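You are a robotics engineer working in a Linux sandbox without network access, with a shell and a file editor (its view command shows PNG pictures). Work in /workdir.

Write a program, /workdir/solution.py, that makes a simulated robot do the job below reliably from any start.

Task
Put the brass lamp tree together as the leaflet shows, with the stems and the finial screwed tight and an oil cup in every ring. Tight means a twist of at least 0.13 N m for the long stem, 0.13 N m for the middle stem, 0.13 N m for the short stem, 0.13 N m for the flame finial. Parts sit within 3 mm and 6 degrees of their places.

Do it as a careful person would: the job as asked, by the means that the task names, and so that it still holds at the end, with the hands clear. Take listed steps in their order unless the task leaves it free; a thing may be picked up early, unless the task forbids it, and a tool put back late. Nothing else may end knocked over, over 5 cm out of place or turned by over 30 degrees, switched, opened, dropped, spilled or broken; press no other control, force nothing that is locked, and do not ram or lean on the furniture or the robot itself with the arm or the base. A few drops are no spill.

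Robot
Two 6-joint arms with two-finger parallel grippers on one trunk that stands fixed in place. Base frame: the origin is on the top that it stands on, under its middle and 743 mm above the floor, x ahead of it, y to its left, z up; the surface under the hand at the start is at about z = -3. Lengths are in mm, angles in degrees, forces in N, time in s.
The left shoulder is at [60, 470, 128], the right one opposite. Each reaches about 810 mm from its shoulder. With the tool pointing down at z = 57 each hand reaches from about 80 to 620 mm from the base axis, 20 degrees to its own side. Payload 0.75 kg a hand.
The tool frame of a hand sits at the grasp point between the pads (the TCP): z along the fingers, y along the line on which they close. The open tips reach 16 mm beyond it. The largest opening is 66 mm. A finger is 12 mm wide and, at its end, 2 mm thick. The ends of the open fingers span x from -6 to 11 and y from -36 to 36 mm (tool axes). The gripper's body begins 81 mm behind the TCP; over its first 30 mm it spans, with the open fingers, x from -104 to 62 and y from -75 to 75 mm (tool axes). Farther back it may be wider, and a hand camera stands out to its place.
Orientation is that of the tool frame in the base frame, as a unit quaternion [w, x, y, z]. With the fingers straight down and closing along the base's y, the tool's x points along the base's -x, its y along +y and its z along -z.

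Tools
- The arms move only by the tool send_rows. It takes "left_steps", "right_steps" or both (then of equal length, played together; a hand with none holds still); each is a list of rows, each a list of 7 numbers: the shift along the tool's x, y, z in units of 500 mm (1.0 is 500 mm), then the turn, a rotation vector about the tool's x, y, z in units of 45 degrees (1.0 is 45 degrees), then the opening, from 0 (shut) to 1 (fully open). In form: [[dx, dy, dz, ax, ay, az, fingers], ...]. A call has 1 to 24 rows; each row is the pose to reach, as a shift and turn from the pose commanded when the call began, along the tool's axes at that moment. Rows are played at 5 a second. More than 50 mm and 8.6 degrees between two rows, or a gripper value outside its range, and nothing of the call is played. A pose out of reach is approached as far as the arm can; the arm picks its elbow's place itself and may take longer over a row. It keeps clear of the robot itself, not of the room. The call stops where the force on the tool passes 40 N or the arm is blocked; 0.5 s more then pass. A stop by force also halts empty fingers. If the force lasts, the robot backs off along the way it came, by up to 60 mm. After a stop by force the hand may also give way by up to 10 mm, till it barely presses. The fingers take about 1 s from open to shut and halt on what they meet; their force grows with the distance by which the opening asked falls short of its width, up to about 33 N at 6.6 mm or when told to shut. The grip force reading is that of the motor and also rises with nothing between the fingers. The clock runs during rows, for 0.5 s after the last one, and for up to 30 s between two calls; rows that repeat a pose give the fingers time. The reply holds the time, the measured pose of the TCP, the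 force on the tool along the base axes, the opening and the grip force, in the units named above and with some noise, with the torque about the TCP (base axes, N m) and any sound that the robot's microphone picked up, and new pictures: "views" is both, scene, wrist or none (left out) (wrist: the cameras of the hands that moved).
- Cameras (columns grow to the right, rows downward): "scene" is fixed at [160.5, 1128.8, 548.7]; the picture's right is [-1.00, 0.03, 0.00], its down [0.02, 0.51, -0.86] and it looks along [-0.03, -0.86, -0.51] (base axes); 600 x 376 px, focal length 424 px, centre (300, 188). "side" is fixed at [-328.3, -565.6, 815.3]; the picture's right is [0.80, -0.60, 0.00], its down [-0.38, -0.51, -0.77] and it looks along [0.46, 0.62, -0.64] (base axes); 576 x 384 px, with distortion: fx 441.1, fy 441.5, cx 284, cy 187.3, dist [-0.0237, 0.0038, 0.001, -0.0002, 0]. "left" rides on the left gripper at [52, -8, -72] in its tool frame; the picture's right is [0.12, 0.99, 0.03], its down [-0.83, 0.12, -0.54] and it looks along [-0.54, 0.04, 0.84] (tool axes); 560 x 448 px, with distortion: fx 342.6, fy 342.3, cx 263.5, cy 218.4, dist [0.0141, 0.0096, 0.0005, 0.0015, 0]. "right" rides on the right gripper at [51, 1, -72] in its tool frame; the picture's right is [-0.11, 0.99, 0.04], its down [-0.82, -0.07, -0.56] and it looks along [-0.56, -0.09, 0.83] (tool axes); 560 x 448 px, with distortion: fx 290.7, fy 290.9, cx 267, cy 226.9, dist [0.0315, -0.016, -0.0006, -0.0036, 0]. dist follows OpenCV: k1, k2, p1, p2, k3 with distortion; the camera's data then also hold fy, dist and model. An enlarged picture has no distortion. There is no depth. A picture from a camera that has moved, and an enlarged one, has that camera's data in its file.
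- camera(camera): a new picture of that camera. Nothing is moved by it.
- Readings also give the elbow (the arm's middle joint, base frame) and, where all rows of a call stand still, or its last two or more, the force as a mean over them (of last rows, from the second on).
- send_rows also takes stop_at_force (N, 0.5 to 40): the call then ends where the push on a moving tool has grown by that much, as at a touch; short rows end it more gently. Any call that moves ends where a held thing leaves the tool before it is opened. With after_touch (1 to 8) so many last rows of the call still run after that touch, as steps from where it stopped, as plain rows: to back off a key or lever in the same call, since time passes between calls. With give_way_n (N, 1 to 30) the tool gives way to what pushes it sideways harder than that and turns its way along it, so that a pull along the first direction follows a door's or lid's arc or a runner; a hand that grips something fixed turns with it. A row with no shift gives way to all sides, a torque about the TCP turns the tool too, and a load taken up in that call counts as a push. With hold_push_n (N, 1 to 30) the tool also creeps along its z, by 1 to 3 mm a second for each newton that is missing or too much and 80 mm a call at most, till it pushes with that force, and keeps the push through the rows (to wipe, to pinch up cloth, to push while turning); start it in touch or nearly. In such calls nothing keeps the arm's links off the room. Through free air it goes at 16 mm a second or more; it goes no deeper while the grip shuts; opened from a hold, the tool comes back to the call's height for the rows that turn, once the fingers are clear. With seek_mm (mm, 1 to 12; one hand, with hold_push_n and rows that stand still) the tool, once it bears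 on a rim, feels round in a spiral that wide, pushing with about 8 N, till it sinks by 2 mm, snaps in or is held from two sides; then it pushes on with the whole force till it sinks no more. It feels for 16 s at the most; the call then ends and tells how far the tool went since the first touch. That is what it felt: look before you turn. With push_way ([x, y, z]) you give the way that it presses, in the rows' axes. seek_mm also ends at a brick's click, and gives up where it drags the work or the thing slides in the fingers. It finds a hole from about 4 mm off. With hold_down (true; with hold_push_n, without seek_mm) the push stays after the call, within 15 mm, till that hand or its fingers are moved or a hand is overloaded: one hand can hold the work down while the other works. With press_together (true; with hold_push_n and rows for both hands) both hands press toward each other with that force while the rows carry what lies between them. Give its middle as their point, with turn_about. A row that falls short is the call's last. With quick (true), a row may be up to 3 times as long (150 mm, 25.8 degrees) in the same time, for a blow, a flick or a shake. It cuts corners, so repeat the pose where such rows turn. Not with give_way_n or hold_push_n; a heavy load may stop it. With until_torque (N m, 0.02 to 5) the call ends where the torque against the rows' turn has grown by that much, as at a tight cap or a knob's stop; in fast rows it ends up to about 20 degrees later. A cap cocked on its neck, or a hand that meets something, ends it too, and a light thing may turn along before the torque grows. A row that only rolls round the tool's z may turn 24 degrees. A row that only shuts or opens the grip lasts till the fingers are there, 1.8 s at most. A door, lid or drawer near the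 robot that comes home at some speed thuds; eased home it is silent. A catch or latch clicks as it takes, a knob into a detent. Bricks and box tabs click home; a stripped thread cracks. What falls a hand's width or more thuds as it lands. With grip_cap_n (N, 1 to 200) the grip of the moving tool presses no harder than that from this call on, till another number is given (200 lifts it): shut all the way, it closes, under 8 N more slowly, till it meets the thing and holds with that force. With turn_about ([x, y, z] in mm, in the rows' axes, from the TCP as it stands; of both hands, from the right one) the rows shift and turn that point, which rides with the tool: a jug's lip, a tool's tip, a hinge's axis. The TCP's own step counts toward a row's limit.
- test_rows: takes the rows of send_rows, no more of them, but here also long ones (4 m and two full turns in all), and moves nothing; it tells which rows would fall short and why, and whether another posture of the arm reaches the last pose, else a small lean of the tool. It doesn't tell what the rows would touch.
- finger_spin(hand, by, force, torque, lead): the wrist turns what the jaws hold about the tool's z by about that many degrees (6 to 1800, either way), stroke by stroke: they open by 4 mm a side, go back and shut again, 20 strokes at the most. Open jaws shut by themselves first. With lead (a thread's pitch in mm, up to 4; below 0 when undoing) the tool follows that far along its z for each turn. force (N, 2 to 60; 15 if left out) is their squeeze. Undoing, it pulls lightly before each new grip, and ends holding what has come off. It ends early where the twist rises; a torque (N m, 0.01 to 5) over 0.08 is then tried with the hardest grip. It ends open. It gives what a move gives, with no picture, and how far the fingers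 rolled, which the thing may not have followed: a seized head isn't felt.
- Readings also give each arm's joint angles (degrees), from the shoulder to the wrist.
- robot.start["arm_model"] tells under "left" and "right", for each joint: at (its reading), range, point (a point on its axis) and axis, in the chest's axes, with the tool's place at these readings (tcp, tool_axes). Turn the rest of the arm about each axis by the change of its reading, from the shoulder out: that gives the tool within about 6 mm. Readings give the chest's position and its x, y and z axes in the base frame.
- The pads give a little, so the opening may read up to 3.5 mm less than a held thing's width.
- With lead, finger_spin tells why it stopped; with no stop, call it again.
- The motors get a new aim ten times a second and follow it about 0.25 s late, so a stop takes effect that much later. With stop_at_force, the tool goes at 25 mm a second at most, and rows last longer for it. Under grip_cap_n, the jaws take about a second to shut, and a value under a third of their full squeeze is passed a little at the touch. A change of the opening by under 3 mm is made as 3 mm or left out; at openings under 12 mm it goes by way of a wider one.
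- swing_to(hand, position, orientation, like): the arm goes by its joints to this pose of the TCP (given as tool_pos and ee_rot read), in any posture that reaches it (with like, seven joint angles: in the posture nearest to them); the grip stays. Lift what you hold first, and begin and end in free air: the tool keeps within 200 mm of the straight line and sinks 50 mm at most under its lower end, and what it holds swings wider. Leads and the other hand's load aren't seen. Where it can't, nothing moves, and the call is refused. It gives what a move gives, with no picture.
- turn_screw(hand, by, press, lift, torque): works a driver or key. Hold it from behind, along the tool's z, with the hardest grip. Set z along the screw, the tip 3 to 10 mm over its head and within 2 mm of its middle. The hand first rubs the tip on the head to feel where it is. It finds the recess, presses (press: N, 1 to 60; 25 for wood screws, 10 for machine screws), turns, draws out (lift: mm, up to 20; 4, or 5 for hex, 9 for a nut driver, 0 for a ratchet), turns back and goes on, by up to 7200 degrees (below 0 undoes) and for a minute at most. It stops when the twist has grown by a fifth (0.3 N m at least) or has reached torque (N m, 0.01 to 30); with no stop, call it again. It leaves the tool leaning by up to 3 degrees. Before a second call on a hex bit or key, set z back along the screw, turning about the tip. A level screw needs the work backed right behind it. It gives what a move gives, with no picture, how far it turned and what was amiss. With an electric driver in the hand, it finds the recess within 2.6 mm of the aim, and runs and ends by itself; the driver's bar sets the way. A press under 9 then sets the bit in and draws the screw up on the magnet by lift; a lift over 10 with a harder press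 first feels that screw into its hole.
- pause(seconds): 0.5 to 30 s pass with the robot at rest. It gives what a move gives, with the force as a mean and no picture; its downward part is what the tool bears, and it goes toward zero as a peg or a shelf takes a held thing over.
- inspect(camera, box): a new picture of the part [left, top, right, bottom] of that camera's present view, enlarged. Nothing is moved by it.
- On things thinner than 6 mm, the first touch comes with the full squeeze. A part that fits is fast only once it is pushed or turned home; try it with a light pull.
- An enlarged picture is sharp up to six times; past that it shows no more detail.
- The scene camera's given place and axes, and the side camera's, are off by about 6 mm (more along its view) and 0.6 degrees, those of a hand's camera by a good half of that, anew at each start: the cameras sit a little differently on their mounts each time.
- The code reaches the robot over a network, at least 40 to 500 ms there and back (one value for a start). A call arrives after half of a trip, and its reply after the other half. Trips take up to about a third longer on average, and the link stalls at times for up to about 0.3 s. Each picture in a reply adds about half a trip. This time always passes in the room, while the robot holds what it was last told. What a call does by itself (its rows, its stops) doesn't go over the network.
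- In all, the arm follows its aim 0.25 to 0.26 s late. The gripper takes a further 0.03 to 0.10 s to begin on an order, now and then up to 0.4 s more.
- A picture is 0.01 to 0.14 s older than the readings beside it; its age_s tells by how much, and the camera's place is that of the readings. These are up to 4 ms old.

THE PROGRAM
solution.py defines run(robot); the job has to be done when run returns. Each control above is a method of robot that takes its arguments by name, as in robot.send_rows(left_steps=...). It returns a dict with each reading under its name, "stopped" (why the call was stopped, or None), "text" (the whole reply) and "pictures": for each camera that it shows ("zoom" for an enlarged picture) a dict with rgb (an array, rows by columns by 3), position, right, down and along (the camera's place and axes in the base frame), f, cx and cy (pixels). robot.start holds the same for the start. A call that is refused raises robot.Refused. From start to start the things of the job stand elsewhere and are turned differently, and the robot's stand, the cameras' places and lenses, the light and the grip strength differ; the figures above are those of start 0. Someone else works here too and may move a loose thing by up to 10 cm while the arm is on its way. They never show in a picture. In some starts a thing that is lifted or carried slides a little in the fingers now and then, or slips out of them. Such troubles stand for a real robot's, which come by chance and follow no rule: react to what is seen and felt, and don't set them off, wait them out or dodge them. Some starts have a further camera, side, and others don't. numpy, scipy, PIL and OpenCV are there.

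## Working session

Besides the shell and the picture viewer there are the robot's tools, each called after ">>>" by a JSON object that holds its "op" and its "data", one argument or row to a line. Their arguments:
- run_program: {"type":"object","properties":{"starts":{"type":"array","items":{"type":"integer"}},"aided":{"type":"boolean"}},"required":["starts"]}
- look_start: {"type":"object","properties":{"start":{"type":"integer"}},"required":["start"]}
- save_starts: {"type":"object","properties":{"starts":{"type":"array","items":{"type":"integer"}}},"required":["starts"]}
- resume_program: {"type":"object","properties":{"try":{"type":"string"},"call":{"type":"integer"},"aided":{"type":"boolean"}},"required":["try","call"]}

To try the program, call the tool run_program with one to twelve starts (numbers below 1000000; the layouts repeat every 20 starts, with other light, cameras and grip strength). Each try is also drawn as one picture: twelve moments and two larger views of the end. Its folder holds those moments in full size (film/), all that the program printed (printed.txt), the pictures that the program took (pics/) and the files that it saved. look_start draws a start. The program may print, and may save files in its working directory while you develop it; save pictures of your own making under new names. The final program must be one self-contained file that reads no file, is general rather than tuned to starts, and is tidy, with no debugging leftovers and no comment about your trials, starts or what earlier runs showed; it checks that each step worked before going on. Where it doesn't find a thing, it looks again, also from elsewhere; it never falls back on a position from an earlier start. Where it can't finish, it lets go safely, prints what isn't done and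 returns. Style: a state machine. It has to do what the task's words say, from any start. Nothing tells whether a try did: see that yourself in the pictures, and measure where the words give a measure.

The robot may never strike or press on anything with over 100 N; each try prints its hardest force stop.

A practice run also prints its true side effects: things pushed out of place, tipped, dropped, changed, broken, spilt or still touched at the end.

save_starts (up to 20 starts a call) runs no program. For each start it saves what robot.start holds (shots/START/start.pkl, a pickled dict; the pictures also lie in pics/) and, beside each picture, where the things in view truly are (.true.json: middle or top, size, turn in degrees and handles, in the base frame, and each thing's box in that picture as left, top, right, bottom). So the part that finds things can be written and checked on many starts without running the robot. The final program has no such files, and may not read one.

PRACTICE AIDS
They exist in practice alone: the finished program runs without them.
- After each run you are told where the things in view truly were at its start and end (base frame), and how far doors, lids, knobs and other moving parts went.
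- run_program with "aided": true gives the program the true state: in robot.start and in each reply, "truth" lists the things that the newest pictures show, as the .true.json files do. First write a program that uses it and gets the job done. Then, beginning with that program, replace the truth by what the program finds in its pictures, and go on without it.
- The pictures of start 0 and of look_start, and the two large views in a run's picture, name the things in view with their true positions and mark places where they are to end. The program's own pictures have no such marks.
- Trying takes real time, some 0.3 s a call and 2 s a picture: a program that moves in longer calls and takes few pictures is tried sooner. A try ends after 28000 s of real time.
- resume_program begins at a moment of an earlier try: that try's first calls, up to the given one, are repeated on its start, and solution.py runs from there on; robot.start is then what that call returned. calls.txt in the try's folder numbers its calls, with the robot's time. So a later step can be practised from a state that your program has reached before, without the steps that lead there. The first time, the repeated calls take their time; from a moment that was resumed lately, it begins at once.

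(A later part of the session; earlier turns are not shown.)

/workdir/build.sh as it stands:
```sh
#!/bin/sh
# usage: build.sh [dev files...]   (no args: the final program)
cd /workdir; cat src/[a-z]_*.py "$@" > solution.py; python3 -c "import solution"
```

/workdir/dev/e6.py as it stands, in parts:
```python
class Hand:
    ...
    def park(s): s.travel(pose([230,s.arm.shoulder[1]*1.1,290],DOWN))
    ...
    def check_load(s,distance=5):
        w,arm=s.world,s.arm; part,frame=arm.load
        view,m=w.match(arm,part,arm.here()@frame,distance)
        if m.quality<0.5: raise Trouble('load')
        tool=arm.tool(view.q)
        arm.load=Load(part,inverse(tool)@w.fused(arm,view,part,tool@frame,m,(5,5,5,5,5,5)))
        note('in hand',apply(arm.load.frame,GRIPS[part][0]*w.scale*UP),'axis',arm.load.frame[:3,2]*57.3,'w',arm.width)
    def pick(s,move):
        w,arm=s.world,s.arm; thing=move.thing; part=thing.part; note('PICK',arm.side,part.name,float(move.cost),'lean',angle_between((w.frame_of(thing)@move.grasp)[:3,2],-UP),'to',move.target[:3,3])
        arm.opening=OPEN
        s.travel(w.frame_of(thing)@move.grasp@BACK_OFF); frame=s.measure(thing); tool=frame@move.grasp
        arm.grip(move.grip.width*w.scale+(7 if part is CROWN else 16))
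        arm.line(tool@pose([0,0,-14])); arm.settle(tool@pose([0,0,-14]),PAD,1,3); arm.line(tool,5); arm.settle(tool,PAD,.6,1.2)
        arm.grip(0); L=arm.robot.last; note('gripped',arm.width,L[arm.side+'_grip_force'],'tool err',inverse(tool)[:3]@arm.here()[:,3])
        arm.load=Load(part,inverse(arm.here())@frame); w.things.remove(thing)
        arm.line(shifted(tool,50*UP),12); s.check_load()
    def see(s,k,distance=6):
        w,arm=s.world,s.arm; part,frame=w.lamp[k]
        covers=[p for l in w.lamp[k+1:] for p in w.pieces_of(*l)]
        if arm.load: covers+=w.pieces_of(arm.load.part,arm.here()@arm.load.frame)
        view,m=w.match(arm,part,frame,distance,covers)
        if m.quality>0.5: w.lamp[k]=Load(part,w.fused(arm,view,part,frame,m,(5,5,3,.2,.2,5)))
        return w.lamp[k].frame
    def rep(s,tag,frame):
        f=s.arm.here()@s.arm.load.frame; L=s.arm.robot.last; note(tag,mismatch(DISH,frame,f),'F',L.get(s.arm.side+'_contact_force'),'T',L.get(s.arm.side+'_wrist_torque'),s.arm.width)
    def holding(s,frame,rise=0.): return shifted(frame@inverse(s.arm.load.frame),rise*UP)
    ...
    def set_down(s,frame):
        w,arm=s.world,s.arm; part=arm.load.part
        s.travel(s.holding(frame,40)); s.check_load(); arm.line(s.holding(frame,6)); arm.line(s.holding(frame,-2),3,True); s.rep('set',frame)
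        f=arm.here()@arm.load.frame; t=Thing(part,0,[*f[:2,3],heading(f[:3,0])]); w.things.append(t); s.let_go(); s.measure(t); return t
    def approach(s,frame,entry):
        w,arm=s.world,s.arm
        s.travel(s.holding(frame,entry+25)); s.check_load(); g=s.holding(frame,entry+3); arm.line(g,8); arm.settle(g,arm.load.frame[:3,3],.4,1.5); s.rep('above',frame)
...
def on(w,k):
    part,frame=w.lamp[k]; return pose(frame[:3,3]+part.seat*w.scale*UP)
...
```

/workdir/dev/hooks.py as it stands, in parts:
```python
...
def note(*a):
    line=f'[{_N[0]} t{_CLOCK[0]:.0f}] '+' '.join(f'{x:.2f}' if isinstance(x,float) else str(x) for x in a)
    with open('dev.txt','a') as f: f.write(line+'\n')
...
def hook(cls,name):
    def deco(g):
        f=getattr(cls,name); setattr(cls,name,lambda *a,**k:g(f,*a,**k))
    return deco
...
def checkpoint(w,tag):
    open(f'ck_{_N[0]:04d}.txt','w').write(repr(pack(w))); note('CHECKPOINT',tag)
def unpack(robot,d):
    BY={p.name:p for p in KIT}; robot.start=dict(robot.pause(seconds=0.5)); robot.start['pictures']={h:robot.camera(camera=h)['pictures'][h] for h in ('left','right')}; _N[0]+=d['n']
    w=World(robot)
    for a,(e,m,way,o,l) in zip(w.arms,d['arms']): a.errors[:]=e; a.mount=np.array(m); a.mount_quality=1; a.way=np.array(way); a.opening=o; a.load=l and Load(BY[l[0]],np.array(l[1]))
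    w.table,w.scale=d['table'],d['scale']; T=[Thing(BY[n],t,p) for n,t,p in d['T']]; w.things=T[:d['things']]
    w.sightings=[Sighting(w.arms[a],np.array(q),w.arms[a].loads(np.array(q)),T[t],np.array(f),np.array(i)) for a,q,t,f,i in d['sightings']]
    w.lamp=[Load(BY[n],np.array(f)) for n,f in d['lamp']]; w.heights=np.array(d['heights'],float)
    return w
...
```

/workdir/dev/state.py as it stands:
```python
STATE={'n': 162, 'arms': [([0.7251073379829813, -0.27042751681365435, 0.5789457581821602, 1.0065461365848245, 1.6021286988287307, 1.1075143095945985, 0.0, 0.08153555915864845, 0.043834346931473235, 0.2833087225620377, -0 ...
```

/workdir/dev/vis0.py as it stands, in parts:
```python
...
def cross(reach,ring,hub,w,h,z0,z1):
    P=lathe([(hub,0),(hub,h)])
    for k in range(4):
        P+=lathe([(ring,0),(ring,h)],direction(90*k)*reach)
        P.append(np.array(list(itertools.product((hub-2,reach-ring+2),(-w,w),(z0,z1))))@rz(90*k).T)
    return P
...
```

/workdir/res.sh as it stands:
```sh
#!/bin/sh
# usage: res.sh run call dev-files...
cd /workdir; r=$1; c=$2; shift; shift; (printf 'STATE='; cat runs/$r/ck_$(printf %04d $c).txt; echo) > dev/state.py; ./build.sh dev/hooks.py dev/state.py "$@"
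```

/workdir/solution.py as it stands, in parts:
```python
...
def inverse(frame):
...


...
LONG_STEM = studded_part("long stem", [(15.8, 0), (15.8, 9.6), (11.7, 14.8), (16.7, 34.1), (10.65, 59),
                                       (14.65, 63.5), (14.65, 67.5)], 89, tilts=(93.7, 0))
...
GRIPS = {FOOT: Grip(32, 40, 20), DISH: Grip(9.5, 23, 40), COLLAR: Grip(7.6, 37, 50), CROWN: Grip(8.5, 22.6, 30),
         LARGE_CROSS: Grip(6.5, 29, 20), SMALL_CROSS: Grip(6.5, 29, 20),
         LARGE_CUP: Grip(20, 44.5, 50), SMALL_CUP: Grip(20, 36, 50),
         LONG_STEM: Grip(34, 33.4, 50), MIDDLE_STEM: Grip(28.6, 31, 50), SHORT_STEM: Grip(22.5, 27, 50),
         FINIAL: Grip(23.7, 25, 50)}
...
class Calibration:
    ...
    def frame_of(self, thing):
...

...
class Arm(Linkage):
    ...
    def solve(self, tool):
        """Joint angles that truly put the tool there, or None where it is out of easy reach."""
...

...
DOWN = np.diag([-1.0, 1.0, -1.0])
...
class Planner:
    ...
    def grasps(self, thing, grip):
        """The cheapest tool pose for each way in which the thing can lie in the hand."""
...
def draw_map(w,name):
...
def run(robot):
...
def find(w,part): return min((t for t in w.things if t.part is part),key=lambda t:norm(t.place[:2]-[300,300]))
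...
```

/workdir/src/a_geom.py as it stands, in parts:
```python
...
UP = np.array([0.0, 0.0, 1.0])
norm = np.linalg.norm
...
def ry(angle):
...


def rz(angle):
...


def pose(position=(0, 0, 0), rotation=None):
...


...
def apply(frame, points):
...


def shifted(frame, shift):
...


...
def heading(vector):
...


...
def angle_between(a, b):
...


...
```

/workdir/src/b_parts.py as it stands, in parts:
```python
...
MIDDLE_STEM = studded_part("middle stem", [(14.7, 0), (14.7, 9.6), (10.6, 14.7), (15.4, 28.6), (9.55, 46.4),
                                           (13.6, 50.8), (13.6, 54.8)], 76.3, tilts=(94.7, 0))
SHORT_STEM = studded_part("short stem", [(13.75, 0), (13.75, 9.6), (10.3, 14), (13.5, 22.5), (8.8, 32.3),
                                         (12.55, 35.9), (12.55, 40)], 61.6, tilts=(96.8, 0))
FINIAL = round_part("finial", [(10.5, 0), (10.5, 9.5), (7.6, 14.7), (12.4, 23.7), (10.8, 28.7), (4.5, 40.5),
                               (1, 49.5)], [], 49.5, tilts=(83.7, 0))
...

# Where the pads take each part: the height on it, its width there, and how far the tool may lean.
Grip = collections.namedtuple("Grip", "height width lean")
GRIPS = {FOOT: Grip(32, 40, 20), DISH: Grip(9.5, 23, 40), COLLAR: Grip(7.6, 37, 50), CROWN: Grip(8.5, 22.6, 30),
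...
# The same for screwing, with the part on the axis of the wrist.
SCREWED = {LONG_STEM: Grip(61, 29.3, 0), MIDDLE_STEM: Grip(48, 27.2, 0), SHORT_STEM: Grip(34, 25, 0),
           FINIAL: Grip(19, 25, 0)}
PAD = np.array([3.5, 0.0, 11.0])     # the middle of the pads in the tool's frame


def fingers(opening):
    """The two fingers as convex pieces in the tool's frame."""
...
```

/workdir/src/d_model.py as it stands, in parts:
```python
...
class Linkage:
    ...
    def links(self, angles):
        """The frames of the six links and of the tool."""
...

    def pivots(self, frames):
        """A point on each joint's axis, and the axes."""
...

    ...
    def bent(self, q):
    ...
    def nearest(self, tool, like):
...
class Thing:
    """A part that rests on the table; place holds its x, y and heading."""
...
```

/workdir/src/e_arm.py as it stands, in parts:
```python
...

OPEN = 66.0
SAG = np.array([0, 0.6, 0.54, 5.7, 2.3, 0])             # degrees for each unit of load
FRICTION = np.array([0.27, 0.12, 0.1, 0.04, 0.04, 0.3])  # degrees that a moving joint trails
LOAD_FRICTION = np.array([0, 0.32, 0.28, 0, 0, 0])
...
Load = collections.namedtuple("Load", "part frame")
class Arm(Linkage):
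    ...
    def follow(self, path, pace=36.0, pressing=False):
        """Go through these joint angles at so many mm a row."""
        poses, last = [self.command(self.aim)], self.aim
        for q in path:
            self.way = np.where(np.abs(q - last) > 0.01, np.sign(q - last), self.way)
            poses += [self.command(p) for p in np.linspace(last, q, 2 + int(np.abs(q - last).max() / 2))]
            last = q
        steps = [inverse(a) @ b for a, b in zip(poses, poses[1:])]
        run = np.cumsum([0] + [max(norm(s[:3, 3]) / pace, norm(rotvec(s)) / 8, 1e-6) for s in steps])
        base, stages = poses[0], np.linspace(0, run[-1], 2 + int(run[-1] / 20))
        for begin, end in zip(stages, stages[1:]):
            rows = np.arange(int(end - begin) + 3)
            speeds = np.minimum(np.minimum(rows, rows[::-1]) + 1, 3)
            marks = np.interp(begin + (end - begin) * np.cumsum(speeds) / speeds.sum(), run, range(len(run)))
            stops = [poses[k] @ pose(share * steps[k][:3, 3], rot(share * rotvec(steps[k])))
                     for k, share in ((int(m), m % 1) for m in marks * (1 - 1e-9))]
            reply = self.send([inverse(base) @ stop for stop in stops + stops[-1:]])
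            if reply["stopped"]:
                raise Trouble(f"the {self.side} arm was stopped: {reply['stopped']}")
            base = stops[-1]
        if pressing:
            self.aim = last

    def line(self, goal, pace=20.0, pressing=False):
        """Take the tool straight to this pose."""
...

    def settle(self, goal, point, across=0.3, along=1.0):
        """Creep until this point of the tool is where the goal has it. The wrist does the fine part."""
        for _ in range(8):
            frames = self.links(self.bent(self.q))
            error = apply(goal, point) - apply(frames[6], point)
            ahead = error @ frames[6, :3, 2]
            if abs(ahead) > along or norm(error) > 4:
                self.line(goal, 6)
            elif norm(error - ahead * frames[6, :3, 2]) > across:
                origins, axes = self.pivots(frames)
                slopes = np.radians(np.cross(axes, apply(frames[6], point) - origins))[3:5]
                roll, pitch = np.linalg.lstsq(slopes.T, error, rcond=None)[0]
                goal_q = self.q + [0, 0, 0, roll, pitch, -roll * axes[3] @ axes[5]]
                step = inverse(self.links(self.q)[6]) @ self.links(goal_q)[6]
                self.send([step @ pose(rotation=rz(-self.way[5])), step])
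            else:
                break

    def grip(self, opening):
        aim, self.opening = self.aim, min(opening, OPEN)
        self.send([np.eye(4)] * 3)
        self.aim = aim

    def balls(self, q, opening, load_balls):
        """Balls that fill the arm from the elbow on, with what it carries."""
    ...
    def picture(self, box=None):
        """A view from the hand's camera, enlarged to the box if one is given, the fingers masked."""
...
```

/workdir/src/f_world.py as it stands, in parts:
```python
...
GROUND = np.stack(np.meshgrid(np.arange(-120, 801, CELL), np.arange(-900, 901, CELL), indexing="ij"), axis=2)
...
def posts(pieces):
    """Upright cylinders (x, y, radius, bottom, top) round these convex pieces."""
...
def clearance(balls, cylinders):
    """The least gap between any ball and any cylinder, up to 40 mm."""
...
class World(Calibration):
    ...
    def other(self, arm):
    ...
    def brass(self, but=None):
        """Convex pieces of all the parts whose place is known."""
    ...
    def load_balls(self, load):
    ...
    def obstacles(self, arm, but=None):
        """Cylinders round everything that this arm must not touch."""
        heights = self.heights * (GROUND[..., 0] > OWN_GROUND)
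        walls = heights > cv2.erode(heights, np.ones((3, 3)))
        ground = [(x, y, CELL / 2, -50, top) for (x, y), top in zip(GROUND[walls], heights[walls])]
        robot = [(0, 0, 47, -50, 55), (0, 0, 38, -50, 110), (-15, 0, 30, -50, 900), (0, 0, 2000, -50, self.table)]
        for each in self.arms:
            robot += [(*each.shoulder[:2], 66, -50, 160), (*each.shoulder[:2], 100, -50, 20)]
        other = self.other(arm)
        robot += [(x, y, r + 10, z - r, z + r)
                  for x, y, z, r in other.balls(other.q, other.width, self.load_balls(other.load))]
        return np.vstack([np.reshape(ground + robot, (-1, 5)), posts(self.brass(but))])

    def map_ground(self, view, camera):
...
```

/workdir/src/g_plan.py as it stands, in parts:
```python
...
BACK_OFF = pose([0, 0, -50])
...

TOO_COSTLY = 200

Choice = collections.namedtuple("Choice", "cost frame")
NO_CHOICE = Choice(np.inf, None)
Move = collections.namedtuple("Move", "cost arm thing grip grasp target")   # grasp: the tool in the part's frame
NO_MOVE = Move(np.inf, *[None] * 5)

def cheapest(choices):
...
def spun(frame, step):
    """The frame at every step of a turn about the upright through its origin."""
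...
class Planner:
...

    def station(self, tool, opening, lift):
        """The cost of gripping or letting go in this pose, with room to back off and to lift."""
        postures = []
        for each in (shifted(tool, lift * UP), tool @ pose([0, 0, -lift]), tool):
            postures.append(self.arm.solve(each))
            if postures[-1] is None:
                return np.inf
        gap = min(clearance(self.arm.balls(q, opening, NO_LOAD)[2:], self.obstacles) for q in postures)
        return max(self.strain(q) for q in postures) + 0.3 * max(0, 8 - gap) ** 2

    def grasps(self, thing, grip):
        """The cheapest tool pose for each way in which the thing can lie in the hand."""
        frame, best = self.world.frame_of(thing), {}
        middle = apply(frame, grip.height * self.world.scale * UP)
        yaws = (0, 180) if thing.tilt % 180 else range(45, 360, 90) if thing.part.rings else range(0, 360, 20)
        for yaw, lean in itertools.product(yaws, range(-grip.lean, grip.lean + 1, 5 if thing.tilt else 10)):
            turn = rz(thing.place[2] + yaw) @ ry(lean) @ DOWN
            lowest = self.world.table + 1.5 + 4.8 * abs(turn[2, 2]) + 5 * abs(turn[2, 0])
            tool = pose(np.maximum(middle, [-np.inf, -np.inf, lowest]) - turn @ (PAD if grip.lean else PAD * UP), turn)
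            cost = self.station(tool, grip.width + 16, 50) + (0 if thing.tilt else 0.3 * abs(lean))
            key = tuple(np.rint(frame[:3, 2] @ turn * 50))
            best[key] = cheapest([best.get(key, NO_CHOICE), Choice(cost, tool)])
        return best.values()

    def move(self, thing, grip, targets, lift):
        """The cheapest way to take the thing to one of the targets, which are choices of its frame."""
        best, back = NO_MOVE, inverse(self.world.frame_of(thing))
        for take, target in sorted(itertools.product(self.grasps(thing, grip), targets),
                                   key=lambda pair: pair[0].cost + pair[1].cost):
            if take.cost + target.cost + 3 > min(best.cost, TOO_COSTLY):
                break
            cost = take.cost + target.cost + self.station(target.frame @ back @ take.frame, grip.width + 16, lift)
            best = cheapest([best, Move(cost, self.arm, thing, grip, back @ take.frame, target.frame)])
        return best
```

View /workdir/runs/010_start5/film.png

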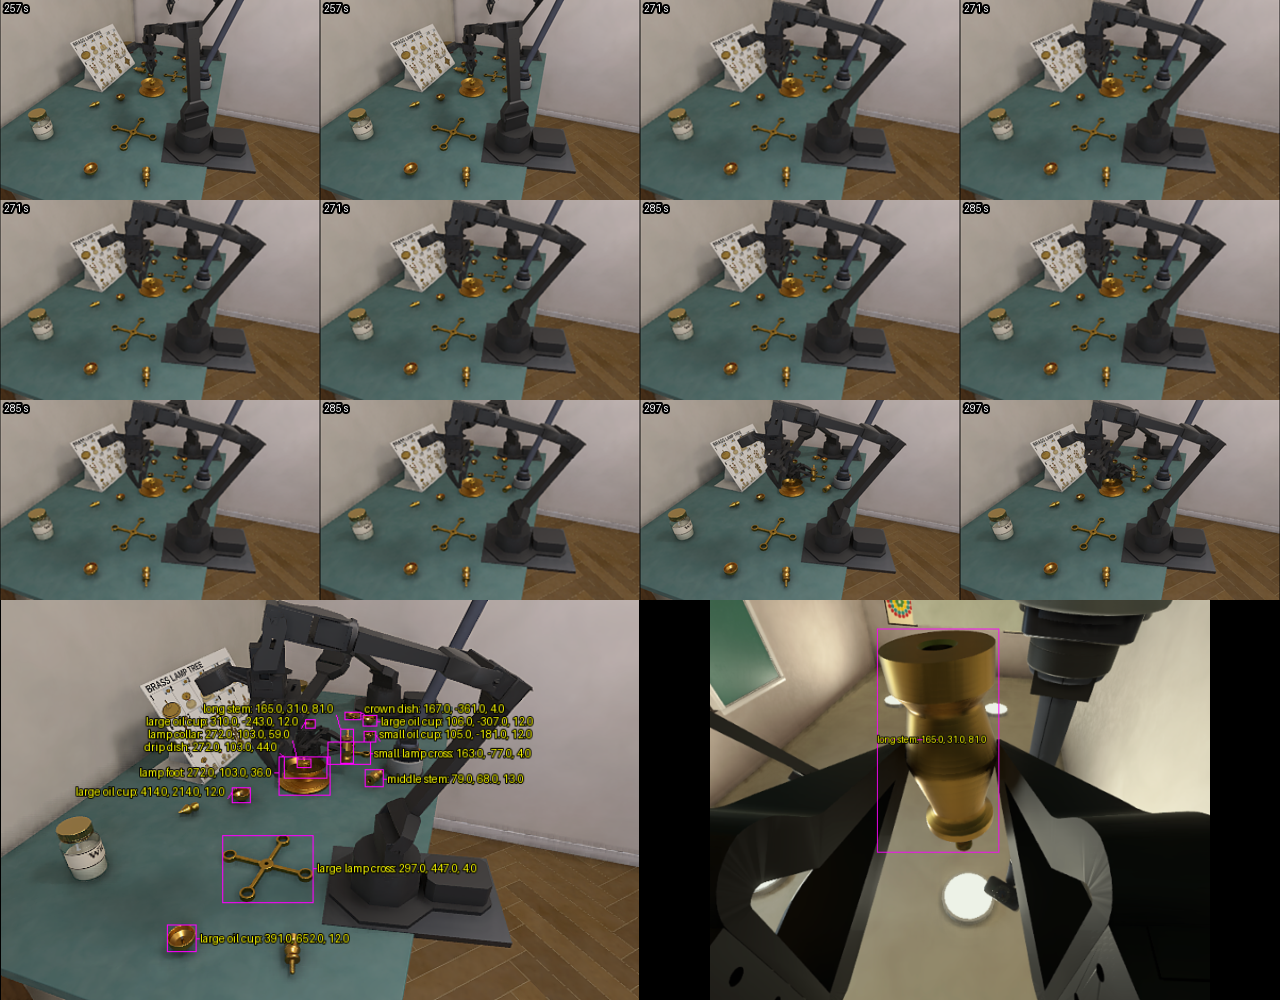

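```bash
cd /workdir && python3 - <<'E'
p='src/e_arm.py'; s=open(p).read()
s=s.replace("self.way = np.where(np.abs(q - last) > 0.01, np.sign(q - last), self.way)","self.way = np.sign(np.round(q - last, 2))")
a=s.index("    def settle("); b=s.index("    def grip(")
s=s[:a]+'''    def nudge(self, point, shift, joints):
        """The change of these joints alone that shifts a point of the tool; the others stay stuck."""
        frames = self.links(self.bent(self.aim))
        origins, axes = self.pivots(frames)
        slopes = np.radians(np.cross(axes, apply(frames[6], point) - origins))
        change = np.zeros(6)
        change[joints] = np.linalg.lstsq(slopes[joints].T, shift, rcond=None)[0]
        change[5] = -change @ axes @ axes[5]
        return change

    def settle(self, goal, point, across=0.5, along=1.5):
        """Creep until this point of the tool is where the goal has it. The wrist does the fine part."""
        for _ in range(8):
            here = self.here()
            error = apply(goal, point) - apply(here, point)
            if abs(error @ here[:3, 2]) > along or norm(error) > 5:
                self.line(goal, 6)
            elif norm(error @ here[:3, :2]) > across:
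                self.follow([self.q + self.nudge(point, error, WRIST)])
            else:
                break

'''+s[b:]
s=s.replace("OPEN = 66.0\n","OPEN = 66.0\nWRIST, SHOULDER_AND_WRIST = [3, 4], [1, 3, 4]\n")
open(p,'w').write(s)
E
cat > dev/e8.py <<'E'
JIG=[0]
@hook(Arm,'send')
def _(f,s,poses,**k):
    if JIG[0]: poses=list(poses[:-1])+[poses[-1]@pose(rotation=rz(JIG[0])),poses[-1]]
    return f(s,poses,**k)
def main(robot):
    w=unpack(robot,STATE); H=Hand(w,w.arms[0]); arm=H.arm; rng=np.random.default_rng(1); home=shifted(arm.here(),70*UP)
    for jig in (0,1.0,3.0):
        JIG[0]=jig; E=[]; D=[]; C=[]
        for k in range(8):
            g=shifted(home,[*rng.normal(0,20,2),rng.uniform(0,80)]); arm.line(shifted(g,25*UP)); arm.line(g,8); C.append(arm.here()[:3,3]-g[:3,3])
            R=rz(arm.q[0])
            for i in range(3):
                d=np.array([*rng.normal(0,0.8,2),0]); p=apply(arm.here(),PAD); arm.follow([arm.q+arm.nudge(PAD,d,WRIST)]); E.append((apply(arm.here(),PAD)-p-d)@R)
            d=-5*UP; p=apply(arm.here(),PAD); arm.follow([arm.q+arm.nudge(PAD,d,SHOULDER_AND_WRIST)],2); D.append((apply(arm.here(),PAD)-p-d)@R)
        f=lambda X:(np.round(np.mean(X,0),2).tolist(),np.round(np.std(X,0),2).tolist())
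        note('RES',jig,'coarse',f(C),'first',f(E[::3]),'later',f(E[1::3]+E[2::3]),'down',f(D))
E
./res.sh 008_start5 162 dev/e6.py dev/e8.py
```

```text
(no output)
```

>>> {"op": "resume_program", "data": {
  "try": "008_start5",
  "call": 162
}}

```text
start 5: the program ran to its end; ended at 557 s after 147 calls; force stops 0; side effects: none; picture: runs/011_start5/film.png
truly, at the start (base frame, mm): lamp foot middle [272.0, 103.0, 37.0], turned -103.0 degrees; drip dish middle [252.0, 267.0, 6.0], turned -171.0 degrees; lamp collar middle [365.0, 54.0, 6.0], turned -11.0 degrees; large lamp cross middle [297.0, 447.0, 4.0], turned -12.0 degrees; large oil cup middle [310.0, -243.0, 12.0], turned -4.0 degrees; large oil cup middle [391.0, 652.0, 12.0], turned 80.0 degrees; large oil cup middle [106.0, -307.0, 12.0], turned -3.0 degrees; large oil cup middle [414.0, 214.0, 12.0], turned -10.0 degrees; small lamp cross middle [163.0, -77.0, 4.0], turned -96.0 degrees; small oil cup middle [304.0, -46.0, 12.0], turned 73.0 degrees; small oil cup middle [372.0, -201.0, 12.0], turned 103.0 degrees; small oil cup middle [-36.0, -79.0, 12.0], turned -48.0 degrees; small oil cup middle [105.0, -181.0, 12.0], turned -34.0 degrees; crown dish middle [167.0, -361.0, 4.0], turned -177.0 degrees; long stem middle [387.0, -115.0, 15.0], turned -25.0 degrees; middle stem middle [79.0, 68.0, 13.0], turned -116.0 degrees
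truly, at the end (base frame, mm): lamp foot middle [272.0, 103.0, 37.0], turned -103.0 degrees; drip dish middle [272.0, 104.0, 42.0], turned 176.0 degrees; lamp collar middle [272.0, 104.0, 57.0], turned -20.0 degrees; large lamp cross middle [297.0, 447.0, 4.0], turned -12.0 degrees; large oil cup middle [310.0, -243.0, 12.0], turned -4.0 degrees; large oil cup middle [391.0, 652.0, 12.0], turned 80.0 degrees; large oil cup middle [106.0, -307.0, 12.0], turned -3.0 degrees; large oil cup middle [414.0, 214.0, 12.0], turned -10.0 degrees; small lamp cross middle [163.0, -77.0, 4.0], turned -96.0 degrees; small oil cup middle [304.0, -46.0, 12.0], turned 73.0 degrees; small oil cup middle [372.0, -201.0, 12.0], turned 103.0 degrees; small oil cup middle [-36.0, -79.0, 12.0], turned -48.0 degrees; small oil cup middle [105.0, -181.0, 12.0], turned -34.0 degrees; crown dish middle [167.0, -361.0, 4.0], turned -177.0 degrees; long stem middle [387.0, -115.0, 15.0], turned -25.0 degrees; middle stem middle [79.0, 68.0, 13.0], turned -116.0 degrees
```

```bash
cd /workdir && grep -E "RES|END" runs/011_start5/dev.txt | cut -c1-520
```

```text
[213 t352] RES 0 coarse ([0.27, 0.38, 1.15], [0.83, 0.96, 1.35]) first ([0.31, -0.24, -1.01], [0.63, 0.71, 0.63]) later ([-0.06, -0.06, 0.13], [0.51, 0.61, 0.39]) down ([-0.27, 0.23, -0.83], [0.62, 0.44, 1.29])
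[261 t455] RES 1.00 coarse ([0.02, 0.31, -0.43], [0.77, 0.74, 1.93]) first ([0.39, 0.09, 0.31], [0.33, 0.55, 1.26]) later ([-0.15, -0.07, 0.26], [0.76, 0.59, 0.45]) down ([0.26, 0.17, -1.75], [0.66, 0.84, 1.15])
[309 t557] RES 3.00 coarse ([-0.27, -0.33, -0.49], [1.39, 0.98, 1.57]) first ([0.02, 0.17, 0.05], [0.78, 0.5, 0.35]) later ([0.04, 0.0, 0.1], [0.62, 0.57, 0.29]) down ([0.34, -0.3, -1.34], [0.52, 0.33, 1.54])
[309 t557] END real 136.43 cpu 1.47
```

```bash
cd /workdir
cat > dev/off.py <<'E'
import sys,pickle,os,glob,re
sys.path.insert(0,'/workdir')
from solution import *
import solution as S
S.note=lambda *a:None
class Fake:
    def __init__(s,n): s.start=pickle.load(open(f'/workdir/shots/{n%20}/start.pkl','rb')); s.s0=s.start
    def pause(s,**k): return s.s0
    def camera(s,camera): return s.s0
def load(run,call=None):
    n=int(run.split('start')[1]); f=f'/workdir/runs/{run}/ck_{call:04d}.txt' if call else sorted(glob.glob(f'/workdir/runs/{run}/ck_*.txt'))[0]
    w=unpack(Fake(n),eval(open(f).read()))
    for a in w.arms: a.q=a.aim=a.solve(pose([230,a.shoulder[1]*1.1,290],DOWN))
    return w
E
cat > /tmp/p.py <<'E'
sys_path=__import__('sys').path.insert(0,'/workdir/dev')
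from off import *
w=load('008_start5',162); t=find(w,LONG_STEM); P=Planner(w,w.arms[1],t); print(t.place)
for c in P.grasps(t,GRIPS[LONG_STEM]):
    if c.frame is not None:
        a=(inverse(c.frame)@w.frame_of(t))[:3,2]
        if a[2]<-0.3: print('%.0f'%c.cost,a*100,c.frame[:3,2]*100,w.arms[1].solve(c.frame))
draw_map(w,'/tmp/map.png')
E
python3 /tmp/p.py
```

```text
[346.1 -89.7 -24.2]
635 [-93.2  -0.  -36.3] [-38.5  17.3 -90.6] [41.5 40.8 71.7 15.1 79.9 61.1]
643 [-89.6  -0.  -44.3] [-45.6  20.5 -86.6] [39.9 43.  69.3 18.9 83.4 59.3]
685 [-85.4  -0.  -52. ] [-52.3  23.5 -81.9] [38.5 45.4 66.9 22.5 87.  57.8]
821 [-80.6  -0.  -59.2] [-58.6  26.3 -76.6] [37.2 48.  64.3 26.  90.7 56.7]
962 [-75.1  -0.  -66. ] [-64.5  29.  -70.7] [36.  50.6 61.7 29.5 94.3 56. ]
940 [-69.1  -0.  -72.3] [-69.9  31.4 -64.3] [34.9 53.4 59.  33.  97.9 55.6]
1046 [ 69.1  -0.  -72.3] [-69.9  31.4 -64.3] [  35.3   52.4   60.1   33.2   97.7 -124.1]
1032 [ 75.1  -0.  -66. ] [-64.5  29.  -70.7] [  36.4   49.6   62.7   29.7   94.1 -123.7]
768 [ 80.6  -0.  -59.2] [-58.6  26.3 -76.6] [  37.7   47.    65.3   26.2   90.4 -122.9]
571 [ 85.4  -0.  -52. ] [-52.3  23.5 -81.9] [  39.    44.5   67.8   22.7   86.8 -121.8]
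298 [ 89.6  -0.  -44.3] [-45.6  20.5 -86.6] [  40.5   42.2   70.3   19.    83.2 -120.3]
166 [ 93.2  -0.  -36.3] [-38.5  17.3 -90.6] [  42.2   40.    72.6   15.2   79.6 -118.4]
```

View /tmp/map.png

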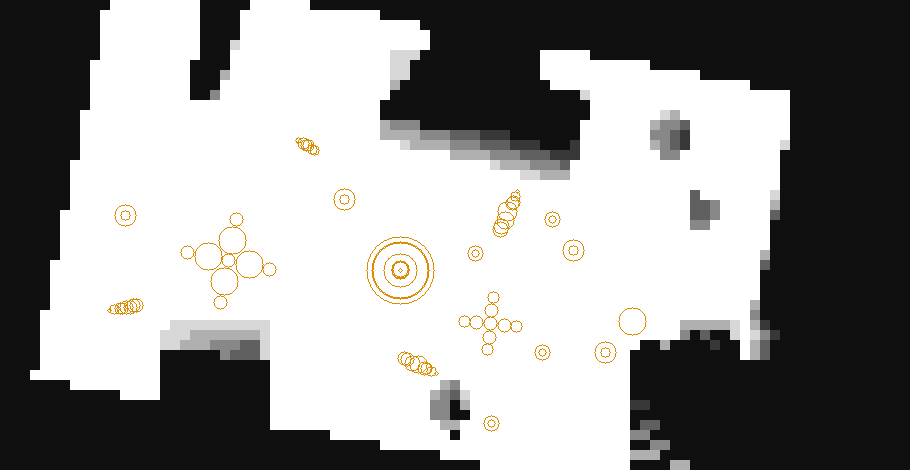

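```bash
cd /workdir && python3 - <<'E'
p='src/g_plan.py'; s=open(p).read()
a=s.index("    def grasps(")
s=s[:a]+'''    def grasps(self, thing, grip):
        """Tool poses that take the thing, in groups that leave it lying alike in the hand."""
        middle = apply(self.world.frame_of(thing), grip.height * self.world.scale * UP)
        groups = [[0], [180]] if thing.tilt % 180 else [range(45, 360, 90 if thing.part.rings else 20)]
        for lean, yaws in itertools.product(sorted(range(-grip.lean, grip.lean + 1, 5 if thing.tilt else 10), key=abs), groups):
            leaning = ry(lean) @ DOWN
            lowest = self.world.table + 1.5 + 4.8 * abs(leaning[2, 2]) + 5 * abs(leaning[2, 0])
            pad = np.append(middle[:2], max(middle[2], lowest))
            yield [pose(pad, rz(thing.place[2] + yaw) @ leaning) @ pose(-grip.pad) for yaw in yaws]

    def move(self, thing, grip, targets, limit=TOO_COSTLY):
        """The cheapest way to take the thing to one of the targets, which are choices of its frame."""
        best, back = NO_MOVE._replace(cost=limit), inverse(self.world.frame_of(thing))
        for tools in self.grasps(thing, grip):
            lean = angle_between((targets[0].frame @ back @ tools[0])[:3, 2], -UP)
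            extra = 0.3 * abs(lean - angle_between((targets[0].frame @ back)[:3, 2], UP) / 2)
            if lean > 65 or extra + targets[0].cost + 8 > best.cost:
                continue
            take = cheapest(Choice(extra + self.station(tool, grip.width + 16), back @ tool) for tool in tools)
            for target in targets:
                if take.cost + target.cost + 4 < best.cost:
                    cost = take.cost + target.cost + self.station(target.frame @ take.frame, grip.width + 16)
                    best = cheapest([best, Move(cost, self.arm, thing, grip, take.frame, target.frame)])
        return best


def free_spots(world, thing, arms, count):
    """Places on the bare table with room round them that these arms reach, the best first."""
    spots = GROUND[cv2.dilate(world.heights, np.ones((3, 3))) == 0]
    taken = world.obstacles(None, thing)
    taken = np.vstack([taken[(taken[:, 4] > world.table) & (taken[:, 3] < 100)], world.finished_lamp()])
    room = (norm(spots[:, None] - taken[:, :2], axis=2) - taken[:, 2]).min(axis=1)
    costs = norm(spots - thing.place[:2], axis=1) / 20 - np.minimum(room, thing.part.radius + 60)
    for arm in arms:
        costs += 0.4 * np.maximum(np.abs(norm(spots - arm.shoulder[:2], axis=1) - 400) - 110, 0)
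    costs[room < 30] = np.inf
    for _ in range(count):
        if costs.min() < np.inf:
            yield spots[costs.argmin()]
            costs[norm(spots - spots[costs.argmin()], axis=1) < 45] = np.inf


class Errand:
    """Finds how to get a thing to a target: at once, or by way of stops on the table."""

    def __init__(self, world, thing):
        self.world, self.thing = world, thing
        self.planners = [Planner(world, arm, thing) for arm in world.arms]
        self.nearest = min(world.arms, key=lambda arm: norm(arm.shoulder[:2] - thing.place[:2]))

    def move(self, thing, targets, grip=None):
        best = NO_MOVE
        for planner in sorted(self.planners, key=lambda each: norm(each.arm.shoulder[:2] - thing.place[:2])):
            if targets:
                best = cheapest([best, planner.move(thing, grip or GRIPS[thing.part], targets, best.cost)])
        return best

    def stops(self, stand_ins, onward):
        """Frames to put the thing down in, each with the cost of going on from there."""
        world, choices = self.world, []
        beside = self.planners[0].obstacles
        beside = beside[beside[:, 4] > world.table]
        for stand_in in stand_ins:
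            frame = world.frame_of(stand_in)
            if clearance(world.load_balls(Load(stand_in.part, frame)), beside) > 8:
                cost = STOP_COST + onward(stand_in)
                step = 360 if stand_in.tilt else 90 if stand_in.part.rings else 20
                choices += [Choice(cost, each) for each in spun(frame, step)]
        return sorted(choices, key=lambda choice: choice.cost)

    def uprights(self, arms):
        part = self.thing.part
        return [Thing(part, 0, [*spot, yaw]) for spot in free_spots(self.world, self.thing, arms, 12)
                for yaw in range(0, 90, 15 if part.rings else 90)]

    def turned_round(self):
        part, tilt = self.thing.part, self.thing.tilt
        return [Thing(part, tilt, [*spot, heading(self.nearest.shoulder[:2] - spot) + yaw])
                for spot in free_spots(self.world, self.thing, [self.nearest], 4) for yaw in (-50, 0, 50)]

    def first_move(self, targets, builder):
        thing = self.thing
        grip = SCREWED.get(thing.part)
        best = NO_MOVE if grip and thing.tilt else self.move(thing, targets, grip)._replace(final=True)
        if best.cost > STOP_COST + 20:
            stands = self.stops(self.uprights([self.nearest, builder]), lambda it: self.move(it, targets, grip).cost)
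            best = cheapest([best, self.move(thing, stands)])
            if stands and best.cost > stands[0].cost + STOP_COST + 20:
                lies = self.stops(self.turned_round(), lambda it: self.move(it, stands).cost)
                best = cheapest([best, self.move(thing, lies)])
        return best


'''
s=s.replace('''Move = collections.namedtuple("Move", "cost arm thing grip grasp target")   # grasp: the tool in the part's frame
NO_MOVE = Move(np.inf, *[None] * 5)''','''# The grasp is the tool's pose in the part's frame; a final move ends on the lamp.
Move = collections.namedtuple("Move", "cost arm thing grip grasp target final", defaults=[None] * 6)
NO_MOVE = Move(TOO_COSTLY)''')
s=s.replace("TOO_COSTLY = 200\n","STOP_COST, TOO_COSTLY = 20, 200\n")
s=s.replace("def station(self, tool, opening, lift):","def station(self, tool, opening):").replace("(shifted(tool, lift * UP), tool @ pose([0, 0, -lift]), tool)","(shifted(tool, 45 * UP), tool @ BACK_OFF, tool)")
open(p,'w').write(s)
p='src/b_parts.py'; s=open(p).read()
s=s.replace("PAD = np.array([3.5, 0.0, 11.0])     # the middle of the pads in the tool's frame\n","")
s=s.replace('''# Where the pads take each''','''PAD = np.array([3.5, 0.0, 11.0])     # the middle of the pads in the tool's frame
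ON_AXIS = PAD * UP

# Where the pads take each''').replace('"height width lean")','"height width lean pad", defaults=[PAD])')
s=s.replace('''SCREWED = {LONG_STEM: Grip(61, 29.3, 0), MIDDLE_STEM: Grip(48, 27.2, 0), SHORT_STEM: Grip(34, 25, 0),
           FINIAL: Grip(19, 25, 0)}''','''SCREWED = {LONG_STEM: Grip(61, 29.3, 0, ON_AXIS), MIDDLE_STEM: Grip(48, 27.2, 0, ON_AXIS),
           SHORT_STEM: Grip(34, 25, 0, ON_AXIS), FINIAL: Grip(19, 25, 0, ON_AXIS)}''')
open(p,'w').write(s)
p='src/f_world.py'; s=open(p).read()
s=s.replace('''        other = self.other(arm)
        robot += [(x, y, r + 10, z - r, z + r)
                  for x, y, z, r in other.balls(other.q, other.width, self.load_balls(other.load))]
        return np.vstack([np.reshape(ground + robot, (-1, 5)), posts(self.brass(but))])
''','''            if arm and each is not arm:
                robot += [(x, y, r + 10, z - r, z + r)
                          for x, y, z, r in each.balls(each.q, each.width, self.load_balls(each.load))]
        return np.vstack([np.reshape(ground + robot, (-1, 5)), posts(self.brass(but))])

    def finished_lamp(self):
        """Cylinders round the room that the whole lamp will take."""
        x, y = self.lamp[0].frame[:2, 3]
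        return np.array([(x, y, *np.multiply(size, self.scale)) for size in ((108, 125, 160), (72, 0, 225))])
''')
open(p,'w').write(s)
E
sed -i '/^def free_spots/,/^    return \[Choice/d' dev/e6.py; sed -i '/^@hook(Arm,.send.)/,$d' dev/e6.py
python3 - <<'E'
p='/workdir/dev/e6.py'; s=open(p).read()
s=s.replace("t=Thing(part,0,[*f[:2,3],heading(f[:3,0])])","t=Thing(part,min(part.tilts,key=lambda a:abs(a-angle_between(f[:3,2],UP))),[*f[:2,3],heading(f[:3,2] if frame[2,2]<.9 else f[:3,0])])")
s=s.replace("        arm.opening=OPEN\n","        arm.opening=OPEN; assert move.cost<TOO_COSTLY\n")
open(p,'w').write(s)
E
cat > dev/e9.py <<'E'
def bring(w,part,targets):
    while True:
        m=Errand(w,find(w,part)).first_move([Choice(0,f) for f in targets],w.arms[0]); H=Hand(w,m.arm); H.pick(m)
        if m.final: return H,m
        H.set_down(m.target); H.park()
def main(robot):
    w=unpack(robot,STATE); L,R=[Hand(w,a) for a in w.arms]; L.park()
    L,m=bring(w,LONG_STEM,spun(on(w,2),20))
    entry=10.7*w.scale; L.approach(m.target,entry); checkpoint(w,'above')
    arm=L.arm
    for d in range(3): arm.follow([arm.aim+arm.nudge(arm.load.frame[:3,3],-3*UP,SHOULDER_AND_WRIST)],2,True); L.rep('down',m.target)
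    for k in range(4):
        r=arm.take(robot.finger_spin(hand='left',by=900,lead=1.5,torque=0.16)); L.rep('spun',m.target); note(r['stopped'],list(r) if k==0 else '')
E
./res.sh 008_start5 162 dev/e6.py dev/e9.py
cat > /tmp/p.py <<'E'
sys_path=__import__('sys').path.insert(0,'/workdir/dev')
from off import *
w=load('008_start5',162); t=find(w,LONG_STEM)
for k in range(4):
    t0=time.time(); m=Errand(w,t).first_move([Choice(0,f) for f in spun(on(w,2),20)],w.arms[0]); f=m.target
    print(time.time()-t0,m.cost,m.arm.side,m.final,f[:3,3],f[:3,2],angle_between((w.frame_of(t)@m.grasp)[:3,2],-UP),angle_between((f@m.grasp)[:3,2],-UP))
    if m.final: break
    t.tilt=0 if f[2,2]>.9 else t.tilt; t.place[:]=[*f[:2,3],heading(f[:3,2])]
E
python3 /tmp/p.py
```

```text
1.6763465404510498 73.3193675973026 right None [ 200.  -200.    16.6] [ 0.4 -0.9 -0.1] 0.0 0.0
0.5833477973937988 43.0440874552644 right None [120.   20.   -2.4] [0. 0. 1.] 45.0 48.7
0.038587093353271484 8.027771910060586 left True [270.8 108.7  62.5] [0. 0. 1.] 0.0 0.0
```

>>> {"op": "resume_program", "data": {
  "try": "008_start5",
  "call": 162
}}

```text
start 5: the program ran to its end; ended at 422 s after 76 calls; force stops 0; side effects: none; picture: runs/012_start5/film.png
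truly, at the start (base frame, mm): lamp foot middle [272.0, 103.0, 37.0], turned -103.0 degrees; drip dish middle [252.0, 267.0, 6.0], turned -171.0 degrees; lamp collar middle [365.0, 54.0, 6.0], turned -11.0 degrees; large lamp cross middle [297.0, 447.0, 4.0], turned -12.0 degrees; large oil cup middle [310.0, -243.0, 12.0], turned -4.0 degrees; large oil cup middle [391.0, 652.0, 12.0], turned 80.0 degrees; large oil cup middle [106.0, -307.0, 12.0], turned -3.0 degrees; large oil cup middle [414.0, 214.0, 12.0], turned -10.0 degrees; small lamp cross middle [163.0, -77.0, 4.0], turned -96.0 degrees; small oil cup middle [304.0, -46.0, 12.0], turned 73.0 degrees; small oil cup middle [372.0, -201.0, 12.0], turned 103.0 degrees; small oil cup middle [-36.0, -79.0, 12.0], turned -48.0 degrees; small oil cup middle [105.0, -181.0, 12.0], turned -34.0 degrees; crown dish middle [167.0, -361.0, 4.0], turned -177.0 degrees; long stem middle [387.0, -115.0, 15.0], turned -25.0 degrees; middle stem middle [79.0, 68.0, 13.0], turned -116.0 degrees
truly, at the end (base frame, mm): lamp foot middle [272.0, 103.0, 37.0], turned -103.0 degrees; drip dish middle [272.0, 104.0, 42.0], turned 175.0 degrees; lamp collar middle [272.0, 103.0, 57.0], turned -22.0 degrees; large lamp cross middle [297.0, 447.0, 4.0], turned -12.0 degrees; large oil cup middle [310.0, -243.0, 12.0], turned -4.0 degrees; large oil cup middle [391.0, 652.0, 12.0], turned 80.0 degrees; large oil cup middle [106.0, -307.0, 12.0], turned -3.0 degrees; large oil cup middle [414.0, 214.0, 12.0], turned -10.0 degrees; small lamp cross middle [163.0, -77.0, 4.0], turned -96.0 degrees; small oil cup middle [304.0, -46.0, 12.0], turned 73.0 degrees; small oil cup middle [372.0, -201.0, 12.0], turned 103.0 degrees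; small oil cup middle [-36.0, -79.0, 12.0], turned -48.0 degrees; small oil cup middle [105.0, -181.0, 12.0], turned -34.0 degrees; crown dish middle [167.0, -361.0, 4.0], turned -177.0 degrees; long stem middle [365.0, 90.0, 15.0], turned -56.0 degrees; middle stem middle [79.0, 68.0, 13.0], turned -116.0 degrees
```

```bash
cd /workdir && grep -v "  move" runs/012_start5/dev.txt | cut -c1-560
```

```text
[166 t264] PICK right long stem 73.29 lean 0.00 to [ 200.  -200.    16.6]
[169 t273] match right long stem 0.89 at [346.1 -89.7  16.6] off [ 0.4  0.5  0.6  0.6  1.5 -0.2]
[184 t298] gripped 32.90 27.00 tool err [-1.3 -1.1  0.7]
[186 t301] match right long stem 0.86 at [346.2 -92.4  63. ] off [ 1.   0.9  0.3 -0.3 -0.6 -0.5]
[186 t301] in hand [5.3 0.  9.6] axis [57.2  0.8  2.6] w 32.90
[188 t304] match right long stem 0.86 at [ 202.6 -199.2   57.2] off [-0.1  0.2 -0.2 -0.2 -0.1  0. ]
[188 t304] in hand [5.3 0.1 9.6] axis [57.2  0.7  2.5] w 32.90
[190 t308] set [-0.7  0.5  0.5  0.3  0.1  0.4] F [-2.0, 0.3, 9.2] T [-0.24, 0.12, -0.03] 32.90
[194 t314] match right long stem 0.86 at [ 199.3 -199.5   16.4] off [ 2.7  0.9  0.5 -0.4 -0.1 -0.5]
[195 t319] PICK right long stem 42.94 lean 45.00 to [120.   20.   -2.3]
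[197 t325] match right long stem 0.93 at [ 201.8 -198.5   16.6] off [-0.1 -0.4 -0.  -0.7 -0.3 -0.1]
[204 t337] gripped 32.60 26.70 tool err [ 0.2 -1.5  0.6]
[206 t340] match right long stem 0.87 at [ 196.1 -199.9   64.9] off [ 1.9  1.1 -0.8 -0.3 -0.1 -0.5]
[206 t340] in hand [ 3.6  0.1 10.9] axis [ 42.8   0.2 -38.1] w 32.60
[209 t347] match right long stem 0.83 at [124.1  17.   33.8] off [-0.2  0.2 -0.4  0.   0.1 -0. ]
[209 t347] in hand [ 3.4  0.  11.1] axis [ 42.7   0.2 -38.2] w 32.60
[211 t352] set [-0.1  1.4 -0.4  0.2  0.  -0. ] F [0.0, 3.2, 1.1] T [-0.15, -0.04, 0.07] 32.60
[215 t358] match right long stem 0.84 at [119.9  21.4  -2. ] off [-0.1 -0.6 -0.8 -0.2  0.1  0. ]
[216 t363] PICK left long stem 7.96 lean 0.00 to [270.8 108.7  62.5]
[218 t368] match left long stem 0.89 at [120.1  21.   -1.9] off [ 1.  -3.7  1.  -0.4  0.3  0. ]
[224 t379] gripped 28.90 27.10 tool err [0.6 1.4 0.6]
[226 t382] match left long stem 0.82 at [118.3  19.3  43.8] off [ 0.8 -0.1 -0.   0.5  0.4 -0. ]
[226 t382] in hand [-1.3 -0.8 37.3] axis [ -0.1   1.2 -57.3] w 28.90
[228 t385] match left long stem 0.85 at [270.9 109.4  98.8] off [-0.   0.2  0.2 -0.6  0.1  0. ]
[228 t385] in hand [-0.8 -0.8 36.7] axis [  0.6   1.3 -57.3] w 28.90
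[231 t391] above [-0.4  0.1 14.8 -0.1 -0.3  0. ] F [-1.9, 0.9, -4.9] T [-0.11, -0.11, 0.16] 28.90
[231 t391] CHECKPOINT above
[232 t393] down [ 1.2 -0.7 13.9 -0.1 -0.5  0. ] F [-0.4, 1.8, -1.3] T [0.01, 0.05, -0.11] 28.90
[233 t394] down [ 0.8 -0.4 11.8  0.1 -0.4  0. ] F [-1.6, 3.5, 1.8] T [0.26, 0.16, -0.04] 28.90
[234 t396] down [ 0.8 -0.9 11.7 -0.  -0.4  0. ] F [-4.0, 9.4, 2.5] T [0.23, 0.22, -0.07] 28.90
[235 t415] TEXT finger_spin fingers rolled: 8.0 | strokes: 1 | stopped: the grip shut on nothing
[235 t415] spun [ 1.4 -3.4  9.5  0.7 -0.4  0. ] F [2.7, -4.6, 2.0] T [0.13, 0.07, -0.06] 0.00
[235 t415] the grip shut on nothing ['stopped', 'text', 'clock', 'left_tool_pos', 'left_ee_rot', 'left_contact_force', 'left_mean force', 'left_wrist_torque', 'left_grip_width', 'left_grip_force', 'left_joint angles', 'left_elbow', 'right_tool_pos', 'right_ee_rot', 'right_contact_force', 'right_mean force', 'right_wrist_torque', 'right_grip_width', 'right_grip_force', 'right_joint angles', 'right_elbow', 'chest position', 'chest axes', 'fingers rolled', 'strokes', 'pictures']
[236 t417] TEXT finger_spin fingers rolled: 0.0 | strokes: 0 | stopped: the jaws are shut, and hold nothing
[236 t417] spun [ 1.4 -3.4  9.5  0.7 -0.4  0. ] F [2.5, -4.4, 2.3] T [0.14, 0.09, -0.04] 0.00
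[236 t417] the jaws are shut, and hold nothing 
[237 t419] TEXT finger_spin fingers rolled: 0.0 | strokes: 0 | stopped: the jaws are shut, and hold nothing
[237 t419] spun [ 1.4 -3.4  9.5  0.7 -0.4  0. ] F [3.3, -4.4, 2.7] T [0.13, 0.1, -0.02] 0.00
[237 t419] the jaws are shut, and hold nothing 
[238 t421] TEXT finger_spin fingers rolled: 0.0 | strokes: 0 | stopped: the jaws are shut, and hold nothing
[238 t421] spun [ 1.4 -3.4  9.5  0.7 -0.4  0. ] F [3.0, -4.6, 3.1] T [0.07, 0.08, -0.07] 0.00
[238 t421] the jaws are shut, and hold nothing 
[238 t421] END real 99.38 cpu 4.01
```

```bash
cd /workdir && cat > dev/e10.py <<'E'
def main(robot):
    w=unpack(robot,STATE); L,R=[Hand(w,a) for a in w.arms]; arm=L.arm; T=on(w,2); note('q',arm.q)
    arm.line(shifted(arm.here(),25*UP)); arm.follow([np.append(arm.q[:5],-165)]); L.check_load(); T=shifted(L.see(1),(14.8+14.8)*w.scale*UP); L.see(2)
    T=pose(T[:3,3],rz(heading((arm.here()@arm.load.frame)[:3,0]))); tip=arm.load.frame[:3,3]
    g=L.holding(T,14); arm.line(g,8); arm.settle(g,tip,.4,1.5); L.rep('above',T)
    arm.picture([150,50,400,250])
    for d in range(3): arm.follow([arm.aim+arm.nudge(tip,-3*UP,SHOULDER_AND_WRIST)],2,True); L.rep('down',T)
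    arm.picture([150,50,400,250])
    for k in range(8):
        arm.follow([arm.aim+[0,0,0,0,0,40]+arm.nudge(tip,-.3*UP,SHOULDER_AND_WRIST)],2,True); L.rep('turn',T)
    arm.picture([150,50,400,250]); L.check_load(); checkpoint(w,'started')
    for k in range(3):
        r=arm.take(robot.finger_spin(hand='left',by=1500,lead=1.5,torque=0.16)); L.rep('spun',T); note(r['stopped'],arm.q)
        if r['stopped']: break
E
./res.sh 012_start5 231 dev/e6.py dev/e10.py
```

```text
(no output)
```

>>> {"op": "resume_program", "data": {
  "try": "012_start5",
  "call": 231
}}

```text
start 5: the program ran to its end; ended at 482 s after 26 calls; force stops 0; side effects: lt long stem is still touched; picture: runs/013_start5/film.png
truly, at the start (base frame, mm): lamp foot middle [272.0, 103.0, 37.0], turned -103.0 degrees; drip dish middle [252.0, 267.0, 6.0], turned -171.0 degrees; lamp collar middle [365.0, 54.0, 6.0], turned -11.0 degrees; large lamp cross middle [297.0, 447.0, 4.0], turned -12.0 degrees; large oil cup middle [310.0, -243.0, 12.0], turned -4.0 degrees; large oil cup middle [391.0, 652.0, 12.0], turned 80.0 degrees; large oil cup middle [106.0, -307.0, 12.0], turned -3.0 degrees; large oil cup middle [414.0, 214.0, 12.0], turned -10.0 degrees; small lamp cross middle [163.0, -77.0, 4.0], turned -96.0 degrees; small oil cup middle [304.0, -46.0, 12.0], turned 73.0 degrees; small oil cup middle [372.0, -201.0, 12.0], turned 103.0 degrees; small oil cup middle [-36.0, -79.0, 12.0], turned -48.0 degrees; small oil cup middle [105.0, -181.0, 12.0], turned -34.0 degrees; crown dish middle [167.0, -361.0, 4.0], turned -177.0 degrees; long stem middle [387.0, -115.0, 15.0], turned -25.0 degrees; middle stem middle [79.0, 68.0, 13.0], turned -116.0 degrees
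truly, at the end (base frame, mm): lamp foot middle [272.0, 103.0, 37.0], turned -103.0 degrees; drip dish middle [272.0, 103.0, 42.0], turned 176.0 degrees; lamp collar middle [272.0, 103.0, 57.0], turned -20.0 degrees; large lamp cross middle [297.0, 447.0, 4.0], turned -12.0 degrees; large oil cup middle [310.0, -243.0, 12.0], turned -4.0 degrees; large oil cup middle [391.0, 652.0, 12.0], turned 80.0 degrees; large oil cup middle [106.0, -307.0, 12.0], turned -3.0 degrees; large oil cup middle [414.0, 214.0, 12.0], turned -10.0 degrees; small lamp cross middle [163.0, -77.0, 4.0], turned -96.0 degrees; small oil cup middle [304.0, -46.0, 12.0], turned 73.0 degrees; small oil cup middle [372.0, -201.0, 12.0], turned 103.0 degrees; small oil cup middle [-36.0, -79.0, 12.0], turned -48.0 degrees; small oil cup middle [105.0, -181.0, 12.0], turned -34.0 degrees; crown dish middle [167.0, -361.0, 4.0], turned -177.0 degrees; long stem middle [272.0, 103.0, 112.0], turned -175.0 degrees; middle stem middle [79.0, 68.0, 13.0], turned -116.0 degrees
```

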